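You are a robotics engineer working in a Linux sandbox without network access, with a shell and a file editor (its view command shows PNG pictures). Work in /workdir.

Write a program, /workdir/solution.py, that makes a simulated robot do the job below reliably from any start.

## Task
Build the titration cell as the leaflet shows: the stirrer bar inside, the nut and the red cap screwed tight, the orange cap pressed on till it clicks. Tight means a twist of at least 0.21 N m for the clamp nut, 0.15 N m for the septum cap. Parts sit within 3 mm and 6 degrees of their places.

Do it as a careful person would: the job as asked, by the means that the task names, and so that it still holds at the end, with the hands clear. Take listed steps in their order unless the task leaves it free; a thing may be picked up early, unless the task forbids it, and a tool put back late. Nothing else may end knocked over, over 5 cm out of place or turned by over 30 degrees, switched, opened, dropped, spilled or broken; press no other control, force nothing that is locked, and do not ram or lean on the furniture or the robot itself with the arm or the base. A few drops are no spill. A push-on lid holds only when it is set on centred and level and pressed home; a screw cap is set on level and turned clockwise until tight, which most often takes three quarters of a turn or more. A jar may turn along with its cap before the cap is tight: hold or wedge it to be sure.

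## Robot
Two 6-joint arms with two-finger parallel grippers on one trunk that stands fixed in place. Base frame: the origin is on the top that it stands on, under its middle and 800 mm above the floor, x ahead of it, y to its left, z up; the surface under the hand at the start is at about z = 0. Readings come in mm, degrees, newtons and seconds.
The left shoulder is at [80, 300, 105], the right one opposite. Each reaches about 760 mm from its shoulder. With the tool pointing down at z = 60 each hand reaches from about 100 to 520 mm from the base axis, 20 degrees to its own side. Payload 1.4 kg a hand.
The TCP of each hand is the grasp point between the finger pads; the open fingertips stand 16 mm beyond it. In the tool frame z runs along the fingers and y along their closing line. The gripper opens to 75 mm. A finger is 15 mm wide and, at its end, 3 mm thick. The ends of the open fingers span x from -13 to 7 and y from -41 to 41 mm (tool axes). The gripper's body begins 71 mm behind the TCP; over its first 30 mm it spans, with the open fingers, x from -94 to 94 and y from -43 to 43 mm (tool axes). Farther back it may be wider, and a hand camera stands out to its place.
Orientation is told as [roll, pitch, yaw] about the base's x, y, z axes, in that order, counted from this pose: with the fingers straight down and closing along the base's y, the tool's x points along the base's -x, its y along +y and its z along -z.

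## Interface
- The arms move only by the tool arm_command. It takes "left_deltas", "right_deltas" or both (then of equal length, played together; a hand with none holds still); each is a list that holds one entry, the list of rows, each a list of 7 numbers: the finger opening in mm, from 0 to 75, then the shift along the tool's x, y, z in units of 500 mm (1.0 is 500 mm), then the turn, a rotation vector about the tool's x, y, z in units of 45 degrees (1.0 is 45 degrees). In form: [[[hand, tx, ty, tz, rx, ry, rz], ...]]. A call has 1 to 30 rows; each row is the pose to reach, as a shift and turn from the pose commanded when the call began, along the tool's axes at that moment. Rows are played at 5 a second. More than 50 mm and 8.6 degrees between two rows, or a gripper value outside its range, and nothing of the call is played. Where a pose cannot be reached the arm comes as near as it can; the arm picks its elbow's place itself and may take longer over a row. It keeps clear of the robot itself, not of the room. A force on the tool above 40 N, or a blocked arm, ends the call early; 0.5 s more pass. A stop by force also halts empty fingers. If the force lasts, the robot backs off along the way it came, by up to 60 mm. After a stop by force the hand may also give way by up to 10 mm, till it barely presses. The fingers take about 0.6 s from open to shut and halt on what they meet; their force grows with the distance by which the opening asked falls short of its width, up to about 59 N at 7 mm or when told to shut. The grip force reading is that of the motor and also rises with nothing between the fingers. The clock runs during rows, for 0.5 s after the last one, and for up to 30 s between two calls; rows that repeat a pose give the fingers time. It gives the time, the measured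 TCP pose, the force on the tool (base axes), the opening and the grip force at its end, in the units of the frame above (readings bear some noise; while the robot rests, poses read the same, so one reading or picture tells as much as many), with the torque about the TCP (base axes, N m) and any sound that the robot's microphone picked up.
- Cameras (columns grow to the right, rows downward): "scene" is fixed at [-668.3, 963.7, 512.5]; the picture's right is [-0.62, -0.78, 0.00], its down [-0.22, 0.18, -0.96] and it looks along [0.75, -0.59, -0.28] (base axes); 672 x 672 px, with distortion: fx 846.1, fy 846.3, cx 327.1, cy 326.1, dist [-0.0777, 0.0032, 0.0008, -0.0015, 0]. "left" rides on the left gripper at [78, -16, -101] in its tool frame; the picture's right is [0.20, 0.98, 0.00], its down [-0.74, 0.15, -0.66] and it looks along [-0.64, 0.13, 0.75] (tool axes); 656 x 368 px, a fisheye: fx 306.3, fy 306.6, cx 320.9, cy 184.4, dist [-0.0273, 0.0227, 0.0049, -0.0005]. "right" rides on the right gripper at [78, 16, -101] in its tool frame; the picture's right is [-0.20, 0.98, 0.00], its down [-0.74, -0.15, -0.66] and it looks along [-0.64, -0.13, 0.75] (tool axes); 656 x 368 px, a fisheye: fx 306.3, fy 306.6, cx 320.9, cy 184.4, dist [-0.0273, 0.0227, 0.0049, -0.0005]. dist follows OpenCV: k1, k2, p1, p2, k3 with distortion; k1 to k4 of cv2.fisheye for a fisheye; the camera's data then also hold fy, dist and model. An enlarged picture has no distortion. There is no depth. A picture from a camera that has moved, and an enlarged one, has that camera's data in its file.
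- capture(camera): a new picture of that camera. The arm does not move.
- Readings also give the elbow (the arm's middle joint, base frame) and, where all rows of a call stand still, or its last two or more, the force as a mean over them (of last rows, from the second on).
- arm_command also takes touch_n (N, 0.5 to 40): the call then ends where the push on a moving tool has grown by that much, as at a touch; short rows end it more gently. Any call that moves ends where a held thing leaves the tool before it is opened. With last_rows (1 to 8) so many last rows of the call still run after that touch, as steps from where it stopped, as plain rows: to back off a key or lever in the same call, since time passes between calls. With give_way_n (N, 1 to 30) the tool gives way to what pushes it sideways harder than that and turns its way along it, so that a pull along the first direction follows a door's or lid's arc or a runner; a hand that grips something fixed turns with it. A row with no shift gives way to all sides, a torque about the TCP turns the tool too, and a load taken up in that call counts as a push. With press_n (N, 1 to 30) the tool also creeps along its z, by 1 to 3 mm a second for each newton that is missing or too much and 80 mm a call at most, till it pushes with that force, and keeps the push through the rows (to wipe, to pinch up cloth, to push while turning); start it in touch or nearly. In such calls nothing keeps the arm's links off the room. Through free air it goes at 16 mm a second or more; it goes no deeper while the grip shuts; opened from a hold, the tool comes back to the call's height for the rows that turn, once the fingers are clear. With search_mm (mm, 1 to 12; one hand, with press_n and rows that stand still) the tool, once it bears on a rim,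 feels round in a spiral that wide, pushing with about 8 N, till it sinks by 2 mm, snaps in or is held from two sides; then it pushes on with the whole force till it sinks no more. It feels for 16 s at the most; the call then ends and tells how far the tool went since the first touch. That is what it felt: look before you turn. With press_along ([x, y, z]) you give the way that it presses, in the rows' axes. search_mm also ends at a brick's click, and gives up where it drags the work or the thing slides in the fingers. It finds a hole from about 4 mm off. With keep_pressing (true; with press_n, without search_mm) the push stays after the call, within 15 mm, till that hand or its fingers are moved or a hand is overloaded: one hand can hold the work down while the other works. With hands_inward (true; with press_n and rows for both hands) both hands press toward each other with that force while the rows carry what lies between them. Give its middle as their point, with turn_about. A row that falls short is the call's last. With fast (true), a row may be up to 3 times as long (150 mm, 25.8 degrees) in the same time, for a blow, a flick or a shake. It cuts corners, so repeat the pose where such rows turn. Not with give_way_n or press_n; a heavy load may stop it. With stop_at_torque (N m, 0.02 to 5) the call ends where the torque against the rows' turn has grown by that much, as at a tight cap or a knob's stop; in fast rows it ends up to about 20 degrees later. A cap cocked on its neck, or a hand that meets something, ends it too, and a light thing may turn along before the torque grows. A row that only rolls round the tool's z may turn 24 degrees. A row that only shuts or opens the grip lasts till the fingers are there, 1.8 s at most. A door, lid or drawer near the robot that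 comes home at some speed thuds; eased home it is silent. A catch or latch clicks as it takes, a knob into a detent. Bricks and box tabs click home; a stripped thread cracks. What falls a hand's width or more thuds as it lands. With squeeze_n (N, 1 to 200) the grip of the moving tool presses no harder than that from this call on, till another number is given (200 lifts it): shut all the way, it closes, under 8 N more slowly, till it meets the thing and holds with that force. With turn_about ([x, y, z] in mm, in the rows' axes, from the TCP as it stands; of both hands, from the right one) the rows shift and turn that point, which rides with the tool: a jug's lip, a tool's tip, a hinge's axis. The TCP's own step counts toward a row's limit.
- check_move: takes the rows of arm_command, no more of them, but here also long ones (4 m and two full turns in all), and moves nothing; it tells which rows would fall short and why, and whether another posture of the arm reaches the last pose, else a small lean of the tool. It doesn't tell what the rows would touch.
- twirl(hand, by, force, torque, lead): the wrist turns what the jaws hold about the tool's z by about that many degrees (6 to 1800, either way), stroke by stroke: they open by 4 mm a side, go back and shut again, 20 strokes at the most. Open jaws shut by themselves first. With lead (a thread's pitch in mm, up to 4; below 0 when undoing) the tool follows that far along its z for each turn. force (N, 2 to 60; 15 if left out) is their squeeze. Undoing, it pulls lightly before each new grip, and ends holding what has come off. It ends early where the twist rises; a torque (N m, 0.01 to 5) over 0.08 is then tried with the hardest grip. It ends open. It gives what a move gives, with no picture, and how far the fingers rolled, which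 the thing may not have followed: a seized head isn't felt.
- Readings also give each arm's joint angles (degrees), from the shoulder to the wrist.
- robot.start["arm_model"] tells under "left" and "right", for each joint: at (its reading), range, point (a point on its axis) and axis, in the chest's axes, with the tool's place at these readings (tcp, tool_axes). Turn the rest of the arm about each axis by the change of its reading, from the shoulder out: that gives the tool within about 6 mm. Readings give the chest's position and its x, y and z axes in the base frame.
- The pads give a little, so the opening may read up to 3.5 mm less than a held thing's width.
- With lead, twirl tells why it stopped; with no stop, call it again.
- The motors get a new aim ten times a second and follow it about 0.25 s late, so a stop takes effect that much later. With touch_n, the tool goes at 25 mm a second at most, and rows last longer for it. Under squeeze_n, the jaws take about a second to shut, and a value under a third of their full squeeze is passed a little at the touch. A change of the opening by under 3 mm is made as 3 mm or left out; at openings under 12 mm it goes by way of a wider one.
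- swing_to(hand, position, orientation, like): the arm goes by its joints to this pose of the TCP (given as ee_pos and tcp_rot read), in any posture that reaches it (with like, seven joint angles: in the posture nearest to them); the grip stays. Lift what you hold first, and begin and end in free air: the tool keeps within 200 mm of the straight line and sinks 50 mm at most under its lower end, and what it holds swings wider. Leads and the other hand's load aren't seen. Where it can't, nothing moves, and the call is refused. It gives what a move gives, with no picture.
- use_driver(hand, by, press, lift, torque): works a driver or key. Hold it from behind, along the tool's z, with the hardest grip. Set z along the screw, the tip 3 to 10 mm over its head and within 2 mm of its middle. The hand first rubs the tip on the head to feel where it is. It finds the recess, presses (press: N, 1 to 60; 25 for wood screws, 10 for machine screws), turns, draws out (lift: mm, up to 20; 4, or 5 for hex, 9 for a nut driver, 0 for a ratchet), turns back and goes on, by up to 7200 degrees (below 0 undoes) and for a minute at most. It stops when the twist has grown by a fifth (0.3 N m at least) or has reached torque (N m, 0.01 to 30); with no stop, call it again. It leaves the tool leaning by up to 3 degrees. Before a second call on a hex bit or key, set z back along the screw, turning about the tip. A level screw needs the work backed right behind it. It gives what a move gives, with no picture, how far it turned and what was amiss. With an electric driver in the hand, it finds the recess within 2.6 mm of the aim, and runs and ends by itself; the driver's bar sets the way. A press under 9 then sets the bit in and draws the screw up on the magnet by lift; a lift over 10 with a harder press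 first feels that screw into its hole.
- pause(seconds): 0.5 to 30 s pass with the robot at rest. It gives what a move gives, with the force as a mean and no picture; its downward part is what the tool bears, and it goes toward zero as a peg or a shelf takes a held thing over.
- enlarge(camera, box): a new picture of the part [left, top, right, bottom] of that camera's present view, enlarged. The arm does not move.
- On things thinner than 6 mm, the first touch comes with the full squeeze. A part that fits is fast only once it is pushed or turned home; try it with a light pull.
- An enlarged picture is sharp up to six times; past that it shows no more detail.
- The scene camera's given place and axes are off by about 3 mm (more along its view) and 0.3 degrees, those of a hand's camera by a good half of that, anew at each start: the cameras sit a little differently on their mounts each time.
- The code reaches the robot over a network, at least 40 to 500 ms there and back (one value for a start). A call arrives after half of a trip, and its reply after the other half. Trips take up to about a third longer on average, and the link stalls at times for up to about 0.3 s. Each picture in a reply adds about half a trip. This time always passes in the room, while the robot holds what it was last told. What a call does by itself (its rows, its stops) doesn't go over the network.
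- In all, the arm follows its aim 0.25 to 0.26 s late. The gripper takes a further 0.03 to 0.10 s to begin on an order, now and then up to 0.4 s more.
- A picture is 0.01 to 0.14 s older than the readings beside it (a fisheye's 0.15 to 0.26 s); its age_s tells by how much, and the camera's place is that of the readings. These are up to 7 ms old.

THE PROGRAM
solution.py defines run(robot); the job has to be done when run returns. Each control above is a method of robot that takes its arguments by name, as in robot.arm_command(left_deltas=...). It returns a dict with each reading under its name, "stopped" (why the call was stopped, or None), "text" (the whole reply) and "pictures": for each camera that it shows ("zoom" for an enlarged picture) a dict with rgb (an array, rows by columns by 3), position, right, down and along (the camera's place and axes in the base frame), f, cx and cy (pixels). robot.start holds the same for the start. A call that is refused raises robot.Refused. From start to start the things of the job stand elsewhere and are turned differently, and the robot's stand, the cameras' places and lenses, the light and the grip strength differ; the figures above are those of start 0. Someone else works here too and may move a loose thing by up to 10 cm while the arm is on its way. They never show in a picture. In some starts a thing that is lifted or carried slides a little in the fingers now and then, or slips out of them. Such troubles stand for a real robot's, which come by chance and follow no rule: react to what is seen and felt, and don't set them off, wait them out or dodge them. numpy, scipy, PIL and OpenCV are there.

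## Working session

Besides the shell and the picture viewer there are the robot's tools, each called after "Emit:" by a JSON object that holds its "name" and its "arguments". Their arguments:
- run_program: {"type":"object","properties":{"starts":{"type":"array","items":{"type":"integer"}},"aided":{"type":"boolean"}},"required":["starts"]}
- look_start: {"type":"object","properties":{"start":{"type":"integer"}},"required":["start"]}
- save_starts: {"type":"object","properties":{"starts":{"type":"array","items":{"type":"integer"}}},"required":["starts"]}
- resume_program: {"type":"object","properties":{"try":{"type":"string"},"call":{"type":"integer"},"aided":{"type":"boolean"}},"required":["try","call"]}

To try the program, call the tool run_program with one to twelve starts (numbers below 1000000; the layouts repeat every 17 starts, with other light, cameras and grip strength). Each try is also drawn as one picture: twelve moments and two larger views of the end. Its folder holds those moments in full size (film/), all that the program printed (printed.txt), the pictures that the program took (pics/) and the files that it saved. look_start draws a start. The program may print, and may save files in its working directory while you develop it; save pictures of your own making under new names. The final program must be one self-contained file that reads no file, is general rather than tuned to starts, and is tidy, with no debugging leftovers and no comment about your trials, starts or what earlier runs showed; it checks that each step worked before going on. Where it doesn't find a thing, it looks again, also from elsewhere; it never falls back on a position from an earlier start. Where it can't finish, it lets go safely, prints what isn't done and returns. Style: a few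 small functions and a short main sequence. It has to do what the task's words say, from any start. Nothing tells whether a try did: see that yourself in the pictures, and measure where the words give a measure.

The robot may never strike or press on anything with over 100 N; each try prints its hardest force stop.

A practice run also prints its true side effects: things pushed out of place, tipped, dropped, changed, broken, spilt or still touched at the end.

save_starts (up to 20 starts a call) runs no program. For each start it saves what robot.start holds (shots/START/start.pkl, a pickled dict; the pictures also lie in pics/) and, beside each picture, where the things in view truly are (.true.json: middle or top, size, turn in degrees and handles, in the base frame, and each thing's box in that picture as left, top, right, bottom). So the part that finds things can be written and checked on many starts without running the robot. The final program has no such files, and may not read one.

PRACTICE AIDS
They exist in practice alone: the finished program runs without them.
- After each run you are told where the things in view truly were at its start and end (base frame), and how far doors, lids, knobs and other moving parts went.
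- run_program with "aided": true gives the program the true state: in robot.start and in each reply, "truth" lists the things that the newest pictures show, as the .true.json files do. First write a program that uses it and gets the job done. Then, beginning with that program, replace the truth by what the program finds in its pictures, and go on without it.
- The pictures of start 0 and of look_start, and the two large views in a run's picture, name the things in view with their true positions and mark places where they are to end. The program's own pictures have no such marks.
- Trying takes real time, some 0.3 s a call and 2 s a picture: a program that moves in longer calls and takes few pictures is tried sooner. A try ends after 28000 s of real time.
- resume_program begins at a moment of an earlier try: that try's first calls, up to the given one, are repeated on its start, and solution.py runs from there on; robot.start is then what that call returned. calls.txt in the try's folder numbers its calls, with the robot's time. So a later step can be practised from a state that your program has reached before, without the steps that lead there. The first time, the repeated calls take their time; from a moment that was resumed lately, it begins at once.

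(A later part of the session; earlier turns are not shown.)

```bash
cd /workdir && cat src/80_skills.py src/90_main.py
```

```text
# ---------------------------------------------------------------- taking and leaving

FIRM, LIGHT = 200, 12  # the squeeze to hold with, and one at which the fingers slip before a thread suffers


def check_stand(rig):
    """Make sure that the stand, the largest obstacle, has not moved, if any camera faces it."""
    facing = [side for side in SIDES if rig.world.shows(rig.lenses[side], "stand") > 0.6]
    if facing and not any(rig.look(side, "stand", 0.47) for side in facing):
        raise Mishap("the stand is not where it was")


def approach(rig, name, aside=False):
    """Plan how to take a part and go over it.  Grasps that the robot itself is in the way of are ruled out."""
    world = rig.world
    for _ in range(12):
        plan = plan_move(world, name, aside)
        if not plan:
            break
        side, held, opening, stopover = plan
        tool = world[name] @ held
        rig.park(other(side))
        rig.fingers(side, opening)
        around = [shifted(tool, by) for by in circle(5) * 3]
        if rig.reach(side, shifted(tool, UP * lift_of(name, world[name])), around):
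            return side, held, stopover
        world.snags[side].append(tool)
    raise Mishap(f"no hand gets at the {name}")


def grab(rig, side, name, held):
    """Come down on a part, looking at it on the way, and shut the fingers at a pose in its frame."""
    world = rig.world
    check_stand(rig)
    for height in (lift_of(name, world[name]), 14, 0):
        if not rig.settle(side, shifted(world[name] @ held, UP * height), 1.0):
            raise Mishap(f"the {side} hand does not get at the {name}")
        if not rig.look(side, name) and (height > 14 or world.shows(rig.lenses[side], name) > 0.5):
            raise Mishap(f"the {name} is not where it was")
    rig.settle(side, world[name] @ held, 0.7)
    rig.taken_from = world.read[side], inv(world[side]) @ world[name]
    pinch(rig, side, name, FIRM)
    centre_in_hand(world, side, name)


def move(rig, name, aside=False):
    """Pick a part up.  Returns the hand, or None if the part had to be left at a stopover."""
    world = rig.world
    side, held, stopover = approach(rig, name, aside)
    grab(rig, side, name, held)
    rig.shift(side, UP * lift_of(name, world[name]), 5)
    allow_slip(world, name)
    rig.look(side, name)
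    if stopover is None:
        return side
    set_down(rig, side, name, stopover @ holding_turn(world, side, name, stopover, False))
    if not upright(stopover):
        find_again(rig, name, stopover[:3, 3])
    return None


def take(rig, name):
    """Pick a part up so that it can go into its seat.  Returns the hand."""
    for _ in range(6):
        side = move(rig, name)
        if side:
            return side
    raise Mishap(f"no hold on the {name} suits its seat")


def make_way(rig, name):
    """If another part keeps the hands from this one, put it aside."""
    thing = None if plan_move(rig.world, name) else in_the_way(rig.world, name)
    if thing:
        find_again(rig, thing, rig.world[thing][:3, 3])
        move(rig, thing, True)


def width_in_hand(world, side, name):
    return float(span(PARTS[name], inv(world[name]) @ world[side]))


def pinch(rig, side, name, squeeze):
    if abs(rig.fingers(side, 0, squeeze_n=squeeze) - width_in_hand(rig.world, side, name) + 1.5) > 4:
        raise Mishap(f"the fingers missed the {name}")


def at_grip(world, name, mm, degrees):
    """The doubt of a held part that may have shifted, and turned about the spot where it is held."""
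    arm = lever(-world.local[name][:3, :3] @ PARTS[name].tips)
    return arm @ spread(mm, degrees) @ arm.T


def centre_in_hand(world, side, name):
    """A part now moves with the fingers.  If they hold its sides, they have drawn it into their middle."""
    world.hand_over(name, side)
    world.loosen(name, at_grip(world, name, (0.3, 3, 0.3), (3, 1, 3)))
    T = world.local[name]
    axis, grip = T[:3, 2], carry(T, PARTS[name].tips)
    rows = np.array([[0, 1, 0, 0, 0, 0], [0, 0, 0, *np.cross(axis, [0, 1, 0])]]) @ lever(grip - T[:3, 3])
    if abs(axis[1]) < 0.7:
        world.constrain(name, rows, [-grip[1], -np.degrees(axis[1])], [0.15, 0.4])


def allow_slip(world, name):
    """Allow for a held part having slid down or swung between the fingers."""
    down = np.r_[world[world.parent[name]][2, :3] * [1, 0, 1], 0, 0, 0]
    world.loosen(name, np.outer(down, down) + at_grip(world, name, (0.25, 0.03, 0.25), (0.1, 1.5, 0.1)))


def lower(rig, side, name, floor, slow_over):
    """Let a held part down till it rests on something or is 3 mm under a height; slowly over another."""
    world = rig.world

    def behind():
        return (world.read[side] - rig.aim[side])[2, 3]

    for _ in range(20):
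        height = world[name][2, 3]
        if behind() > 5 or height < floor - 3:
            break
        rig.shift(side, -UP * min(max(height - floor, 0) + 3, 7 if height > slow_over else 20), 1.5)
    rig.shift(side, UP * max(behind() - 3, 0), 1.5)


def let_go(rig, side, name, parent):
    """Open the fingers and draw them away."""
    world = rig.world
    world.hand_over(name, parent)
    world.loosen(name, spread(1, 1.5))
    rig.aim[side] = world.read[side]
    rig.fingers(side, min(width_in_hand(world, side, name) + SLACK, 75), squeeze_n=FIRM)
    rig.shift(side, UP * 28 - world[side][:3, 2] * 10, 5)


def set_down(rig, side, name, rest):
    """Leave a held part at a pose on the bench or in its holder."""
    world = rig.world
    if not rig.reach(side, shifted(rest @ inv(world.local[name]), UP * lift_of(name, rest))):
        raise Mishap(f"the {name} cannot be set down")
    allow_slip(world, name)
    rig.look(side, name)
    rig.settle(side, shifted(rest @ inv(world.local[name]), UP * (lift_of(name, rest) - 22)))
    lower(rig, side, name, rest[2, 3] - 6, 0)
    let_go(rig, side, name, None)
    world.loosen(name, spread((1, 1, 5), 1))
    tilt = swing(world[name][:3, 2], rest[:3, 2])
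    world.constrain(name, np.eye(6)[2:5], [rest[2, 3] - world[name][2, 3], *tilt[:2]], [0.2, 0.3, 0.3])


# ---------------------------------------------------------------- fitting in

def off_seat(world, name):
    """How far a part is beside its seat and over it, and by how much it is turned against it."""
    part, T, seat = PARTS[name], world[name], seat_pose(world, name)
    offset = carry(T - seat, UP * part.travel)
    return norm(offset[:2]), offset[2], angle(T[:3, 2], seat[:3, 2]) if part.round else norm(gap(seat, T)[3:])


def in_seat(world, name, play):
    """Whether a part has entered its seat and is less than `play` over its end."""
    beside, over, turned_by = off_seat(world, name)
    return beside < 3.5 and -3 < over < play and turned_by < 6


def note_seated(world, name):
    """Take in that a part sits in its seat."""
    T = world.local[name]
    misses = [*(PARTS[name].seat - T[:3, 3]), *swing(T[:3, 2], UP)[:2]]
    world.constrain(name, np.eye(6)[:5], misses, [0.3, 0.3, 0.5, 0.5, 0.5])


def post_watcher(rig, side, name, tool):
    """Put the free hand where its camera sees a held part's foot from another side than the working one."""
    world, part = rig.world, PARTS[name]
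    eye = carry(tool, world.local[side + " camera"][:3, 3])
    foot = tool @ world.local[name]
    targets = np.vstack([carry(foot, circle(6) * part.width / 2 + UP * z) for z in (-4, 2, 8, 14)])
    tools = np.array([shifted(tool, UP * z) for z in (-part.travel, 0, 40)])
    keep_off = [robot_cloud(world, side, tools), robot_cloud(world, side, world[side])]
    goal = viewpoint(world, other(side), targets, 230, keep_off, [eye], name, world.arm_bodies(side, tool))
    rig.grip[other(side)] = 75
    return goal is not None and rig.travel(other(side), goal)


def look_at_seat(rig, hands, name):
    """Measure a part and what is built so far.  Returns which of these things were seen."""
    world, seen = rig.world, set()
    built = ["stand"] + [thing for thing in world.things if world.parent[thing] in PARTS and thing != name]
    framed = {name, PARTS[name].host, *(thing for thing in built if PARTS[thing].round)}
    around = np.vstack([carry(world[thing], PARTS[thing].hull) for thing in framed])
    for hand in hands:
        view = rig.picture(hand, around)
        for thing in built:
            least = SEEN if thing == PARTS[name].host else CLEAR
            if world.shows(view, thing) > 0.4 and world.measure(view, thing, least):
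                seen.add(thing)
        if world.measure(view, name):
            seen.add(name)
    return seen


def over_seat(world, name, turn, height):
    """The tool pose that holds a part at a height over the mouth of its seat."""
    return shifted(seat_pose(world, name) @ turn @ inv(world.local[name]), UP * (PARTS[name].travel + height))


def bring(rig, side, name):
    """Carry a part to over its seat.  Returns its spin there, and the hands that watch it."""
    world = rig.world
    turn = holding_turn(world, side, name, seat_pose(world, name), True)
    watched = post_watcher(rig, side, name, over_seat(world, name, turn, 4))
    check_stand(rig)
    if not (watched and rig.travel(side, over_seat(world, name, turn, HOVER))):
        if not rig.reach(side, over_seat(world, name, turn, HOVER)):
            raise Mishap(f"the {name} cannot be brought over its seat")
        watched = post_watcher(rig, side, name, over_seat(world, name, turn, 4))
    return turn, [other(side), side] if watched else [side]


def align(rig, side, name, turn, hands):
    """Line a held part up just over the mouth of its seat."""
    world = rig.world
    entry = (0, 0, 0) if PARTS[name].round else PARTS["clamp nut"].seat  # the lid meets the stud first
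    allow_slip(world, name)
    for height in (HOVER, 4, 4):
        rig.settle(side, over_seat(world, name, turn, height), 0.5, carry(world.local[name], entry))
        if not look_at_seat(rig, hands, name) > {name}:
            raise Mishap(f"the {name} cannot be seen over its seat")
    rig.settle(side, over_seat(world, name, turn, 3), 0.4, carry(world.local[name], entry))


def press(rig, side, point, force):
    """Push straight down at a point, stir a little to overcome friction, and ease off again."""
    start, read = rig.aim[side], rig.world.read[side]
    ramp = [start @ inv(read) @ rig.world.links[side].straining(read, point, f)
            for f in np.linspace(0, force, int(force / 2) + 2)]
    stir = [shifted(ramp[-1], by) for by in circle(6) * 2.5]
    if rig.play(side, ramp[1:] + stir + ramp[-1:], rest=2):
        rig.play(side, ramp[-2::-1], rest=1)
    else:
        rig.play(side, [start], rest=1)


def clicked(rig):
    return "snap" in rig.heard or "click" in rig.heard


def push_home(rig, side, name, hands):
    """Let a part down and push it ever harder, as long as it is in line.  True if it is in."""
    world, part = rig.world, PARTS[name]
    floor = seat_pose(world, name)[2, 3]
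    for force in range(0, part.push + 1, 5):
        if force > 10 and len(hands) > 1:
            rig.park(hands.pop(0))
        if force:
            press(rig, side, world[name][:3, 3], force)
        if not in_seat(world, name, part.rest + 2):
            lower(rig, side, name, floor, floor + part.travel - 5)
        allow_slip(world, name)
        look_at_seat(rig, hands, name)
        beside, over, _ = off_seat(world, name)
        if name == CAP:
            if clicked(rig):
                return True
        elif in_seat(world, name, part.rest + 1) and (part.twist or force >= 10):
            return True
        if beside > 2.2 and over > max(part.travel - 3, part.rest + 2):
            return False
    return in_seat(world, name, 0.5 if name == CAP else part.rest + 2)


def insert(rig, side, name, turn, hands):
    """Get a part that is held over its seat into it, in a few attempts."""
    world, part = rig.world, PARTS[name]
    for _ in range(4):
        align(rig, side, name, turn, hands)
        if push_home(rig, side, name, hands):
            return
        if in_seat(world, name, part.rest + 2):
            break
        rig.shift(side, UP * (part.travel + HOVER - off_seat(world, name)[1]), 3)
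        world.unsettle(name)
    raise Mishap(f"the {name} does not go in")


def drop_in(rig, side, name, turn, hands):
    """Let the stirrer bar go just over the vessel's floor, and feel that it has left the fingers."""
    world = rig.world
    align(rig, side, name, turn, hands)
    if not rig.shift(side, -UP * (PARTS[name].travel + 3), 3):
        raise Mishap(f"the {name} does not go in")
    let_go(rig, side, name, "stand")
    if rig.fingers(side, 0) > 3:
        world.hand_over(name, side)
        raise Mishap(f"the {name} is still in the fingers")
    world.forget(name)


# ---------------------------------------------------------------- screwing

def about(point, degrees):
    return pose(point) @ spin(degrees) @ pose(-point)


def stroke_range(world, side, name):
    """How far the hand can swing clockwise and back about a part's axis, in degrees."""
    room, axis = Room(world, [name]), world[name][:3, 3]
    steps = np.arange(1, 25) * 5
    free = [room.rate(side, np.array([about(axis, way * a) @ world[side] for a in steps]),
                      PARTS[name].width + AIRS[0], -UP * off_seat(world, name)[1]) for way in (-1, 1)]
    return [5 * int(np.cumprod(scores > 0.25).sum()) for scores in free]


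def swing_hand(rig, side, axis, degrees, step, **options):
    """Turn the hand's command about an upright axis, keeping the strain that it has."""
    world, count = rig.world, int(abs(degrees) / step) + 1
    strain = rig.aim[side] @ inv(world.read[side])
    turns = [about(axis, degrees * (k + 1) / count) for k in range(count)]
    return rig.play(side, [strain @ world.reading_for(side, T @ world[side]) for T in turns], rest=1, **options)


def twist(rig, side, axis):
    """The torque (N m) with which a part resists being turned clockwise about its axis."""
    arm = (rig.world[side][:3, 3] - axis) / 1000
    return rig.reply[side + "_torque"][2] + np.cross(arm, rig.reply[side + "_wrist_force"])[2]


def regrip(rig, side, name, hold, squeeze):
    """Open, swing round to a hold given by the tool's pose against the part's origin, and shut again."""
    world = rig.world
    rig.aim[side] = world.read[side]
    rig.fingers(side, PARTS[name].width + AIRS[0])
    swing_hand(rig, side, world[name][:3, 3], gap(world[side], hold)[5], 5.5)
    world.loosen(name, spread((0.3, 0.3, 0.5), 0.3))
    if name not in look_at_seat(rig, [side], name) or off_seat(world, name)[0] > 3.5:
        raise Mishap(f"the {name} came off its thread")
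    rig.settle(side, shifted(hold, world[name][:3, 3]), 0.8)
    pinch(rig, side, name, squeeze)


def tighten(rig, side, name, room):
    """Turn a firmly held part in small steps, to well over the twist it needs.  Returns the twist reached."""
    axis, needed = rig.world[name][:3, 3], PARTS[name].twist
    turned_by, most, twists = 0, 0, [0, 0]
    while turned_by < (20 if most < 0.09 else room) and most < min(needed + 0.18, twists[-1] + 0.25):
        step = 2 if most < 0.12 else 0.8
        swing_hand(rig, side, axis, -step, 1)
        twists.append(twist(rig, side, axis))
        turned_by, most = turned_by + step, max(most, np.median(twists[-3:]))
    return most


def screw(rig, side, name):
    """Run a part down its thread stroke by stroke in a light grip, then tighten it in a firm one."""
    world, part = rig.world, PARTS[name]
    rig.park(other(side))
    ahead, back = stroke_range(world, side, name)
    stroke = min(ahead + back, 120)
    if stroke < 20:
        raise Mishap(f"no room to turn the {name}")
    back = np.clip(stroke / 2, stroke - ahead, back)
    hold = spin(back) @ shifted(world[side], -world[name][:3, 3])
    world.hand_over(name, part.host)
    pinch(rig, side, name, LIGHT)
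    degrees = stroke - back
    for _ in range(int(3600 / stroke)):
        axis, rig.aim[side] = world[name][:3, 3], shifted(world.read[side], -UP * 3)
        free = swing_hand(rig, side, axis, -degrees, 4.5, stop_at_torque=0.2) and twist(rig, side, axis) < 0.17
        if not free or in_seat(world, name, 0.2):
            regrip(rig, side, name, spin(min(15 - stroke / 2, 0)) @ hold, FIRM)
            reached = tighten(rig, side, name, min(stroke, 15 + stroke / 2, 45))
            if reached > part.twist + 0.1:
                print(f"tight: {name}, {reached:.2f} N m")
                return
        regrip(rig, side, name, hold, LIGHT)
        degrees = stroke
    raise Stuck(f"the {name} does not get tight")


# ---------------------------------------------------------------- the job

def free_hands(rig):
    """Let go of what is in its seat, put back what is not, and take both hands away."""
    world = rig.world
    for side in SIDES:
        for name in rig.load(side):
            if in_seat(world, name, PARTS[name].rest + 2.5):
                let_go(rig, side, name, PARTS[name].host)
        if not rig.load(side):
            rig.aim[side] = world.read[side]
            rig.fingers(side, min(world.opening[side] + SLACK, 75), squeeze_n=FIRM)
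        if world[side][2, 3] < 240:
            rig.shift(side, UP * 30 - world[side][:3, 2] * 10, 5)
        rig.park(side)
    for side in SIDES:
        for name in rig.load(side):
            read, held = rig.taken_from
            set_down(rig, side, name, world.true_tool(side, read)[0] @ held)
            rig.park(side)


def take_stock(rig, name):
    """After a mishap, see where the fixtures and the part now are; the part may have slid into its seat."""
    world, part = rig.world, PARTS[name]
    for fixture in filter(world.knows, ["stand", *HOLDERS]):
        if not inspect(rig, fixture):
            find_again(rig, fixture, world[fixture][:3, 3])
    last = world[name][:3, 3] if world.knows(name) else None
    if last is not None and name != BAR and off_seat(world, name)[0] < 15:
        world.put(name, pose(part.seat + UP * part.rest / 2), spread((1, 1, 2 + part.rest / 2), 2), part.host)
        if inspect(rig, name):
            return
    find_again(rig, name, last)


def install(rig, name):
    """Take a part, bring it into its seat, fasten it and check that it stays there."""
    world, part = rig.world, PARTS[name]
    if in_seat(world, name, part.rest + 2.5):
        side, held, _ = approach(rig, name)
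        hands = [side]
        grab(rig, side, name, held)
        if not push_home(rig, side, name, hands):
            raise Mishap(f"the {name} does not go in")
    else:
        side = take(rig, name)
        turn, hands = bring(rig, side, name)
        if name == BAR:
            return drop_in(rig, side, name, turn, hands)
        insert(rig, side, name, turn, hands)
    if part.twist:
        screw(rig, side, name)
        hands = [side]
    let_go(rig, side, name, part.host)
    if name == CAP and clicked(rig):
        print("clicked:", name)
        note_seated(world, name)
    if name not in look_at_seat(rig, hands, name) or not in_seat(world, name, 2.5):
        raise Mishap(f"the {name} does not sit in its place")
    note_seated(world, name)


def persist(rig, name):
    """Install a part; after a mishap, clear the hands, take stock and go on from there."""
    rig.heard = ""
    for attempt in range(6):
        try:
            if attempt:
                free_hands(rig)
                take_stock(rig, name)
                make_way(rig, name)
            return install(rig, name)
        except (Mishap, rig.robot.Refused) as mishap:
            print(mishap)
            for side in SIDES:
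                rig.world.snags[side].append(rig.world[side])
    raise Stuck(f"the {name} could not be put in place")


def run(robot):
    rig, todo = Rig(robot), list(STEPS)
    try:
        for side in SIDES:
            rig.shift(side, UP * 15)
            rig.park(side)
        survey(rig)
        unseen = missing(rig.world, ["stand", *STEPS])
        if unseen:
            raise Stuck(f"not found: {', '.join(unseen)}")
        while todo:
            persist(rig, todo[0])
            print("in place:", todo.pop(0))
    except Exception as trouble:  # whatever it is, the hands have to let go
        print(f"{trouble}; not done: {', '.join(todo)}")
    try:
        free_hands(rig)
    except (Mishap, robot.Refused) as trouble:
        print(f"{trouble}; the hands may not be clear")
```

```bash
cd /workdir && cat src/60_planning.py src/70_rig.py
```

```text
# ---------------------------------------------------------------- planning

LEANS = np.array([-140, -133, -110, -100, -90, -85, -70, -60, -45, -25, -12, 0, 8, 16, 22, 28, 34, 40, 46, 52, 60, 70,
                  80, 90, 95, 110, 130, 145, 154, 160])  # angles between the fingers and a part's axis
BEARINGS = np.arange(0, 360, 10)
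FINGER_CLOUDS = {sign: np.vstack([p[p[:, 2] > -12] for p in [skin(solids, 3)]]
                                 + [p[p[:, 2] <= -12] for p in [skin(solids, 10)]])
                 for sign, solids in FINGERS.items()}
PALM_CLOUDS = {side: skin(solids, 14) for side, solids in PALMS.items()}
AIRS = (12, 6, 4)  # by how much the fingers open wider than a part to take it, the less where room is short
SLACK = 8  # and to leave it
ASLANT = 15  # the least tilt at which the stirrer bar is let go, so that it lies down under the electrodes
HOVER = 12  # how high a part is held over the one that takes it before it goes down
ROUTE_LIFTS = [(0, 0), (0, 25), (25, 0), (15, 15), (30, 30), (45, 45), (30, 90), (90, 30), (90, 90)]
FINE = 3  # at how many poses a route is checked for each one that is commanded
SIGHTS = unit([(-0.42, 0, 1), (-0.6, 1.1, 1), (-0.6, -1.1, 1)])  # lines of sight that pass the fingers


class Mishap(Exception):
    """A step went wrong and may be tried anew."""


class Stuck(Exception):
    """A step cannot be done."""


def other(side):
    return "left" if side == "right" else "right"


def hand_cloud(side, opening):
    return np.vstack([FINGER_CLOUDS[sign] + [0, sign * opening / 2, 0] for sign in FINGERS] + [PALM_CLOUDS[side]])


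def arm_cloud(bends):
    """Points around the links beyond the shoulder, for a stack of postures."""
    spine = np.concatenate([np.linspace(bends[:, i], bends[:, i + 1], n, axis=1)[:, skip:]
                            for i, (n, skip) in enumerate(((9, 5), (3, 1), (9, 1), (3, 1), (2, 1)))], 1)
    return (spine[:, :, None] + 40 * STAR).reshape(len(bends), -1, 3)


def robot_cloud(world, side, tools):
    tools = np.reshape(tools, (-1, 4, 4))
    return np.vstack([*carry(tools, hand_cloud(side, 50)), *arm_cloud(world.links[side].solve(tools)[2])])


class Room:
    """The obstacles around the hands: the bench, the robot's columns and the things not in a hand."""

    def __init__(self, world, without=(), extra=(), floor=0):
        self.world, self.floor = world, floor
        clouds = [carry(world[name], PARTS[name].cloud) for name in world.things
                  if name not in without and world.parent[name] not in SIDES]
        self.tree = cKDTree(np.vstack([FIXTURES, *clouds, *extra]))

    def distance(self, points, limit):
        near = self.tree.query(points, distance_upper_bound=limit + 10)[0]
        return np.minimum(near, points[..., 2] + 2 - self.floor)

    def clearance(self, side, tools, cloud, limit):
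        """The free gap around a hand and its arm; it counts for less away from the fingertips."""
        allowance = np.clip((-8 - cloud[:, 2]) / 8, 0, 7)
        hand = (self.distance(carry(tools, cloud), limit) - allowance).min(1)
        arm = self.distance(arm_cloud(self.world.links[side].solve(tools)[2]), limit + 15).min(1) - 15
        return np.minimum(np.minimum(hand, arm), limit)

    def rate(self, side, tools, opening, rise=(0, 0, 0), wanted=6):
        """How well a hand gets into each of the poses along `rise`: 1 is at ease, 0 not at all."""
        score, cloud = np.ones(len(tools)), hand_cloud(side, opening)
        stations = [pose(np.multiply(rise, share)) for share in ((0, 1, 0.25, 0.55) if np.any(rise) else (0,))]
        for station in stations:
            room = self.world.links[side].solve(station @ tools, self.world.flaws[side][:6])[1]
            score = np.minimum(score, (room - 3) / 9)
        for station in stations:
            on = score > 0
            if on.any():
                gaps = self.clearance(side, station @ tools[on], cloud, wanted)
                score[on] = np.minimum(score[on], (gaps / wanted - 0.3) / 0.7)
        return np.maximum(score, 0)


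def grasp(part, lean, bearing, pad=PAD):
    """A tool pose in the part's frame: by its sides or, at a lean of 90 degrees, by its ends."""
    if abs(lean) == 90:
        return leaning(part.middle, bearing, lean) @ spin(90) @ pose(-pad)
    down = np.array([np.sin(np.radians(lean)), 0, np.cos(np.radians(lean))])
    below = max((corner - pad) @ down for corner in ([7, 0, 15.5], [-4, 0, 15.5]))
    return leaning(part.tips + UP * max(below, part.middle[2] - part.tips[2]), bearing, lean) @ pose(-pad)


def span(part, holds):
    """How wide a part is between the fingers, for tool poses in its frame."""
    return np.where(abs(holds[..., 2, 1]) > 0.7, part.length, part.width)


def upright(T):
    return T[2, 2] > 0.8


def headlong(T):
    return T[2, 2] < -0.8


def tipped(part, degrees):
    """The pose of a round part that is tipped over by an angle and touches the bench."""
    T = pose(R=rot([0, degrees, 0])) @ pose(-np.array(part.tips))
    return shifted(T, -UP * carry(T, part.cloud)[:, 2].min())


def levelled(part, T):
    """The pose of a round part spun about its axis so that its y is level."""
    if not part.round:
        return T
    y = unit(np.cross(UP, T[:3, 2])) if abs(T[2, 2]) < 0.99 else unit(np.cross(T[:3, 2], [1, 0, 0]))
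    return pose(T[:3, 3], np.c_[np.cross(y, T[:3, 2]), y, T[:3, 2]])


def grasps(part, pad=PAD):
    return np.array([grasp(part, lean, bearing, pad) for lean in LEANS for bearing in BEARINGS])


def rate_holds(room, side, name, T, tools, air, seated=False):
    """Scores for tool poses that take a part at a pose, or that push it into its seat and leave it."""
    part, scores = PARTS[name], np.zeros(len(tools))
    openings = span(part, inv(T) @ tools) + air
    for opening in set(openings[openings <= 75]):
        alike = openings == opening
        scores[alike] = room.rate(side, tools[alike], opening, UP * lift_of(name, T), 6 if air >= SLACK else 3)
    for i in np.flatnonzero(scores) if seated and part.push else ():
        scores[i] *= np.clip(room.world.links[side].most_push(tools[i], T[:3, 3]) / part.push, 0, 1) ** 8
    for snag in room.world.snags[side]:
        scores *= np.clip(0.3 + (((tools - snag) / [1, 1, 1, 120]) ** 2).sum((1, 2)), 0, 1)
    return scores


def in_sight(world, side, name, T, tools):
    """The share of a part at a pose that the hand's camera sees as it comes down to each tool pose."""
    part, eyes = PARTS[name], (tools @ world.local[side + " camera"])[:, :3, 3]
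    bodies = [(PARTS[thing].solids, world[thing]) for thing in world.things
              if thing != name and norm((world[thing] - T)[:2, 3]) < PARTS[thing].size + 160]
    points = carry(T, part.tips + circle(3) * part.width / 2)
    return 1 - np.mean([hidden(point, eyes + UP * z, bodies) for point in points for z in (0, 40)], 0)


def rate_grasps(world, name, T, pad, air, seated=False):
    """Scores for all grasps of a part at a pose, by side, lean and bearing."""
    part, tools = PARTS[name], T @ grasps(PARTS[name], pad)
    room = Room(world, [name], [] if part.round else [carry(T, part.cloud)])
    scores = np.array([rate_holds(room, side, name, T, tools, air, seated)
                       * (1 if seated else 0.3 + 0.7 * in_sight(world, side, name, T, tools)) for side in SIDES])
    ease = (1 - 0.004 * abs(LEANS - 18)) * (abs(LEANS) <= (80 if seated else 180))
    return scores.reshape(len(SIDES), len(LEANS), -1) * ease[:, None]


def middle_best(scores):
    """The best bearing, and of equally good ones the one with the best neighbours."""
    around = sum(0.05 / k * (np.roll(scores, k) + np.roll(scores, -k)) for k in range(1, 9))
    return np.argmax(scores + around * (scores > 0))


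def common_grasp(part, pick, place):
    """The best grasp for both ends of a move: its score, side, lean and bearing."""
    if part.round:
        place = place.max(2, keepdims=True)
    both = np.minimum(pick, place) + 0.05 * pick * place
    s, k, _ = np.unravel_index(both.argmax(), both.shape)
    b = middle_best(pick[s, k]) if part.round else both[s, k].argmax()
    return both.max(), list(SIDES)[s], LEANS[k], BEARINGS[b]


def seat_pose(world, name):
    return world[PARTS[name].host] @ pose(PARTS[name].seat)


def lift_of(name, T):
    """How far a part has to rise to be free of the bench, of its holder or of its seat."""
    if T[2, 3] > 55:
        return max(PARTS[name].travel + HOVER, 30)
    return 40 + (50 - T[2, 3] if upright(T) and PARTS[name].foot and T[2, 3] > 3 else 0)


def free_spots(room, radius, sides):
    """Bare places on the bench that suit the given hands, the handiest first."""
    spots = np.array([(x, y, 12) for x in range(140, 461, 20) for y in range(-440, 441, 20)], float)
    free = room.tree.query(spots)[0] - max(radius, 15)
    cost = sum(abs(norm(spots[:, :2] - (60, 300 * SIDES[side]), axis=1) - 300) ** 2 / 100 for side in sides)
    cost = np.where(free > 25, cost + 4 * np.maximum(80 - free, 0), np.inf)
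    for _ in range(2):
        spot = spots[cost.argmin()]
        if np.isfinite(cost.min()):
            yield spot * [1, 1, 0]
        cost[norm(spots - spot, axis=1) < 90] = np.inf


def stopovers(world, name, T, pick, place):
    """Poses in which to leave a part on its way.  One that is upside down is left so that it topples."""
    part, sides = PARTS[name], [list(SIDES)[scores.max((1, 2)).argmax()] for scores in (pick, place)]
    if upright(T):
        ways = [] if part.foot else [spin(turn) for turn in ((0,) if part.round else (0, 90, 45, 135))]
    else:
        balance = np.degrees(np.arctan2(part.width / 2, 0.4 * part.length))
        ways = [spin(turn) @ tipped(part, 172 - balance if headlong(T) else 90) for turn in (0, 90, 180, 270)]
    radius = max((norm(carry(way, part.hull)[:, :2], axis=1).max() for way in ways), default=0)
    return [pose(spot) @ way for spot in free_spots(Room(world, [name]), radius, sides) for way in ways]


def rate_seat(world, name, pad):
    """Scores for all grasps of a part in its seat."""
    part = PARTS[name]
    scores = rate_grasps(world, name, levelled(part, seat_pose(world, name)), pad, SLACK, True)
    if name == BAR:
        return np.stack([scores[:, abs(LEANS - lean) >= ASLANT].max(1) * (abs(lean) != 90) for lean in LEANS], 1)
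    if part.twist:
        return 0.2 * scores + 0.8 * np.min([np.roll(scores, k, 2) for k in range(-2, 3)], 0)
    return scores


def plan_move(world, name, aside=False):
    """How to take a part, if at all: the side, the grasp in its frame, the fingers' opening and, if it is
    to be put aside or no grasp suits both it and its seat, a pose on the bench where to leave it."""
    part, T = PARTS[name], levelled(PARTS[name], world[name])
    pad = PAD if upright(T) else np.array([1, 0, max(12, 17.5 - part.width / 2)])  # the tips stay over the bench
    for air in AIRS:
        pick = rate_grasps(world, name, T, pad, air)
        if pick.max() > 0.25:
            break
    place = pick * 0 if aside else rate_seat(world, name, pad)
    best, stopover = common_grasp(part, pick, place), None
    for rest in stopovers(world, name, T, pick, pick if aside else place) if best[0] < 0.25 and pick.any() else ():
        there = rate_grasps(world, name, rest, pad, AIRS[0])
        first = common_grasp(part, pick, there)
        score = 0.7 * min(first[0], 1 if aside or headlong(T) else common_grasp(part, there, place)[0])
        if score > best[0]:
            best, stopover = (score, *first[1:]), rest
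        if best[0] > 0.4:
            break
    if best[0] <= 0:
        return None
    held = grasp(part, *best[2:], pad)
    return best[1], inv(world[name]) @ T @ held, float(span(part, held)) + air, stopover


def in_the_way(world, name):
    """The loose part, if any, that keeps the hands from another and can itself be put aside."""
    loose = [thing for thing in STEPS if thing != name and world.knows(thing) and not world.parent[thing]]
    for thing in sorted(loose, key=lambda thing: norm((world[thing] - world[name])[:2, 3]))[:3]:
        T = world.local.pop(thing)
        cleared = plan_move(world, name)
        world.local[thing] = T
        if cleared and plan_move(world, thing, True):
            return thing
    return None


def holding_turn(world, side, name, T, seated):
    """The turn of a part's pose that suits the hand that holds it."""
    part, held = PARTS[name], world.local[name]
    turns = np.array([spin(b) for b in (BEARINGS if part.round else [0])])
    if name == BAR and seated:
        turns = np.array([turn for turn in grasps(part) @ held if angle(turn[:3, 2], UP) > ASLANT - 3])
    scores = rate_holds(Room(world), side, name, T, T @ turns @ inv(held), SLACK if seated else AIRS[0], seated)
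    return turns[middle_best(scores)]


def joint_path(link, ends, rise, lifts):
    """Closely spaced readings from one to another: straight up, on up at the shoulder or wholly, and down."""
    first, last, *over = link.solve(np.array([shifted(T, UP * z) for z in (0, rise) for T in ends]))[0]
    over = np.clip(over, link.range[:, 0] + 6, link.range[:, 1] - 6)
    high = [np.r_[q[0], link.raised(0, 0)[1:5], q[5]] if by > 50 else q - [0, by, 0, 0, 0, 0]
            for q, by in zip(over, lifts)]
    stops = [first, over[0], *high, over[1], last] if rise else [first, *high, last]
    steps = [np.linspace(a, b, FINE * int(np.max(abs(b - a) * [1, 1, 1, 0.7, 0.7, 0.5]) / 4 + 1) + 1)[1:]
             for a, b in zip(stops, stops[1:]) if norm(b - a) > 0]
    return np.array([link.forward(q)[0] for q in np.vstack([first, *steps])])


def keeps_clear(tools, gaps):
    """Whether a route's gaps to the things are wide all along, and narrow only where it begins or ends so."""
    least = [gaps[end] - 3 + 0.1 * norm(tools[:, :3, 3] - tools[end, :3, 3], axis=1) for end in (0, -1)]
    return (gaps > np.minimum(np.min(least, 0), 15)).all()


def routes(world, side, goal, load, rise):
    """Rows of readings that take a hand to a pose, high and clear of everything, the best first."""
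    link, room, ways = world.links[side], Room(world), []
    other_arm = cKDTree(robot_cloud(world, other(side), world[other(side)]))
    cloud = np.vstack([hand_cloud(side, world.opening[side])[::4], *load])
    ends = world.read[side], world.reading_for(side, goal)
    truly = world[side] @ inv(ends[0]), goal @ inv(ends[1])
    for lifts in ROUTE_LIFTS:
        reads = joint_path(link, ends, rise, lifts)
        tools = np.where(np.arange(len(reads))[:, None, None] < len(reads) / 2, *truly) @ reads
        gaps = room.clearance(side, tools, cloud, 35)
        if keeps_clear(tools, gaps):
            reads, tools, gaps = reads[::FINE], tools[::FINE], gaps[::FINE]
            body = np.hstack([carry(tools, cloud), arm_cloud(link.solve(tools)[2])])
            apart = other_arm.query(body, distance_upper_bound=70)[0].min(1).clip(0, 70) - 25
            off_axis = norm((carry(reads, link.crank[None])[:, 0] - link.base)[:, :2], axis=1) - 55
            cramped = max(min(10, *off_axis[[0, -1]] - 1) - off_axis.min(), min(10, apart[0] + 7) - apart.min(), 0)
            moves, low = np.diff(tools[:, :3, 3], axis=0), body[1:, :, 2].min(1) < 140
            narrow = (35 - np.minimum.reduce([gaps, off_axis, apart])).sum()
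            cost = norm(moves, axis=1).sum() + 4 * norm(moves[low, :2], axis=1).sum() + 3 * narrow
            ways.append((cramped, cost, reads))
    return [reads for cramped, _, reads in sorted(ways, key=lambda way: way[:2])[:4] if cramped < 10]


def viewpoint(world, side, targets, distance, keep_off=(), unlike=(), without=None, bodies=(), floor=0):
    """A pose from which a hand's camera sees the target points, from another side than given eyes."""
    middle, camera = np.mean(targets, 0), world.local[side + " camera"][:3, 3]
    attitudes = [leaning((0, 0, 0), bearing, lean) for lean in range(0, 61, 12) for bearing in range(0, 360, 15)]
    tools, sights, ranges = map(np.array, zip(*itertools.product(attitudes, SIGHTS, (0.8, 1, 1.25, 1.6))))
    rays = np.einsum("nij,nj->ni", tools[:, :3, :3], sights)
    eyes = middle - rays * distance * ranges[:, None]
    tools[:, :3, 3] = eyes - tools[:, :3, :3] @ camera
    score = Room(world, extra=keep_off, floor=floor).rate(side, tools, 75, wanted=55)
    score *= np.exp(-((rays[:, 2] + 0.65) / 0.5) ** 2 - abs(np.log(ranges)) - 0.5 * abs(sights[:, 1]))
    for eye in unlike:
        score *= np.clip(norm(np.cross(rays, unit(middle - eye)), axis=1) + 0.1, 0, 0.95)
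    best, choice = 0, None
    for i in np.argsort(-score):
        if score[i] <= best:
            break
        screens = world.screens(eyes[i], middle, 30, without) + list(bodies)
        score[i] *= (1 - 0.95 * hidden(eyes[i], np.array(targets), screens).mean()) ** 2
        for cloud in keep_off:
            offsets = cloud - eyes[i]
            nearer = offsets @ rays[i] < norm(middle - eyes[i]) - 70
            score[i] *= np.clip(norm(np.cross(offsets[nearer], rays[i]), axis=1).min(initial=50) / 25, 0.1, 1)
        if score[i] > best:
            best, choice = score[i], tools[i]
    return choice


# ---------------------------------------------------------------- moving and looking

def line(A, B, mm, degrees=5):
    step = gap(A, B)
    count = int(max(norm(step[:3]) / mm, norm(step[3:]) / degrees)) + 1
    return [nudged(A, step * (k + 1) / count) for k in range(count)]


class Rig:
    """The robot, steered in the frame in which its cameras see the things."""

    def __init__(self, robot):
        self.robot, self.reply, self.world = robot, robot.start, World(robot.start)
        self.aim, self.grip = dict(self.world.read), {side: 75 for side in SIDES}
        self.heard, self.taken_from = "", None
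        self.lenses = {side: View(robot.start["pictures"][side], side + " camera") for side in SIDES}

    def rows(self, side, poses):
        """Poses as the rows of a call, with turns that run on past 180 degrees."""
        R, rows, turn = self.aim[side][:3, :3], [], np.zeros(3)
        for T in poses:
            step = gap(self.aim[side], T)
            turn = min(step[3:], step[3:] - 360 * unit(step[3:]), key=lambda way: norm(way - turn))
            rows.append([self.grip[side], *(step[:3] @ R / 500).tolist(), *(turn @ R / 45).tolist()])
        return {side + "_deltas": [rows]}

    def play(self, side, poses, rest=0, **options):
        """Command a hand through poses, given as readings.  True if it was not stopped."""
        poses = [T for A, B in zip([self.aim[side], *poses], poses) for T in line(A, B, 30, 5.9)]
        poses += (poses or [self.aim[side]])[-1:] * rest
        for k in range(0, len(poses), 30):
            self.reply = self.robot.arm_command(**self.rows(side, poses[k:k + 30]), **options)
            self.aim[side] = poses[k:k + 30][-1]
            self.heard += "".join(row for row in self.reply["text"].splitlines() if row.startswith("heard"))
            for hand in SIDES:
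                self.world.moved(hand, tool_pose(self.reply, hand), self.reply[hand + "_opening"])
            halted = self.reply["stopped"] or "out of reach" in self.reply["text"]
            if halted:
                self.aim[side] = self.world.read[side]
            self.check_hold()
            if halted:
                return False
        return True

    def check_hold(self):
        for side in SIDES:
            for name in self.load(side):
                if self.world.opening[side] < 0.4 * PARTS[name].width:
                    self.world.hand_over(name, None)
                    raise Mishap(f"the {name} slipped out of the fingers")

    def fingers(self, side, opening, **options):
        self.grip[side] = opening
        self.play(side, [], rest=4, **options)
        return self.world.opening[side]

    def shift(self, side, by, mm=10):
        return self.play(side, line(self.aim[side], shifted(self.aim[side], by), mm), rest=1)

    def settle(self, side, goal, tolerance=0.6, point=PAD, tries=5):
        """Bring a hand through free air to a true pose, till one point of it is within tolerance."""
        wanted = self.world.reading_for(side, goal)
        for k in range(tries):
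            self.aim[side] = read = self.world.read[side]
            error = gap(read, wanted)
            if norm(carry(read, point) - carry(wanted, point)) < tolerance and norm(error[3:]) < 1.5 * tolerance:
                break
            if not self.play(side, line(read, nudged(read, error * (0.8 if k else 1)), 10, 3), rest=2):
                return False
        return True

    def load(self, side):
        return [name for name in self.world.things if self.world.parent[name] == side]

    def can_pass(self, side, reads, then):
        """Whether the robot says that a hand gets along a route, and from its end to some true poses."""
        poses = [*reads[::-(len(reads) // 24 + 1)][::-1][1:], *(self.world.reading_for(side, T) for T in then)]
        return "short" not in self.robot.check_move(**self.rows(side, poses))["text"]

    def travel(self, side, goal, then=(), rehearse=True):
        """Take a hand to a true pose, high over everything.  True if it got there."""
        load = [carry(self.world.local[name], PARTS[name].cloud[::12]) for name in self.load(side)]
        self.aim[side] = self.world.read[side]
        for reads in (reads for rise in (0, 30, 60) for reads in routes(self.world, side, goal, load, rise)):
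            if rehearse and not self.can_pass(side, reads, then):
                continue
            if self.play(side, reads[1:], rest=2):
                return True
            got_to = np.argmin([norm(gap(self.world.read[side], read)) for read in reads])
            self.play(side, reads[max(got_to - 3, 0):got_to][::-1], rest=1)
            break
        return False

    def park(self, side, turret=40, roll=-70):
        """Hold a hand high; by default out of the way, with its camera turned to the middle of the bench."""
        link = self.world.links[side]
        read = link.forward(link.raised(turret, roll))[0]
        for rehearse in (True, False):
            if norm(gap(self.world.read[side], read)) > 15:
                if self.travel(side, self.world.true_tool(side, read)[0], rehearse=rehearse):
                    break

    def reach(self, side, goal, then=()):
        """Travel to a pose, if need be with the other hand ever farther out of the way."""
        for turret in (40, 100):
            if self.travel(side, goal, then):
                return True
            self.park(other(side), turret)
        return self.travel(side, goal, then)

    def picture(self, side, points=None):
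        """What a hand's camera sees, enlarged around some points if given."""
        lens = self.lenses[side]
        lens.T = self.world[side + " camera"]
        uv = np.zeros((0, 2)) if points is None else lens.project(points)
        uv = uv[lens.inside(uv, -20)]
        if len(uv):
            half = np.clip(np.ptp(uv, axis=0).max() / 2 + 10, 55, 180)
            middle = np.clip((uv.min(0) + uv.max(0)) / 2, half, lens.size - half)
            frame = np.r_[middle - half, middle + half].astype(int).tolist()
            picture = self.robot.enlarge(camera=side, box=frame)["pictures"]["zoom"]
        else:
            picture = self.robot.capture(camera=side)["pictures"][side]
        view = View(picture, side + " camera")
        view.T, view.cast = lens.T, lens.cast
        return view

    def look(self, side, name, least=SEEN, strict=False):
        """Measure a thing in a new picture; True if it was seen."""
        margin = 0.6 * STAR[:, None] * self.world.reach(name, side + " camera")
        points = np.vstack(carry(self.world[name], PARTS[name].hull) + margin)
        return self.world.measure(self.picture(side, points), name, least, strict)
```

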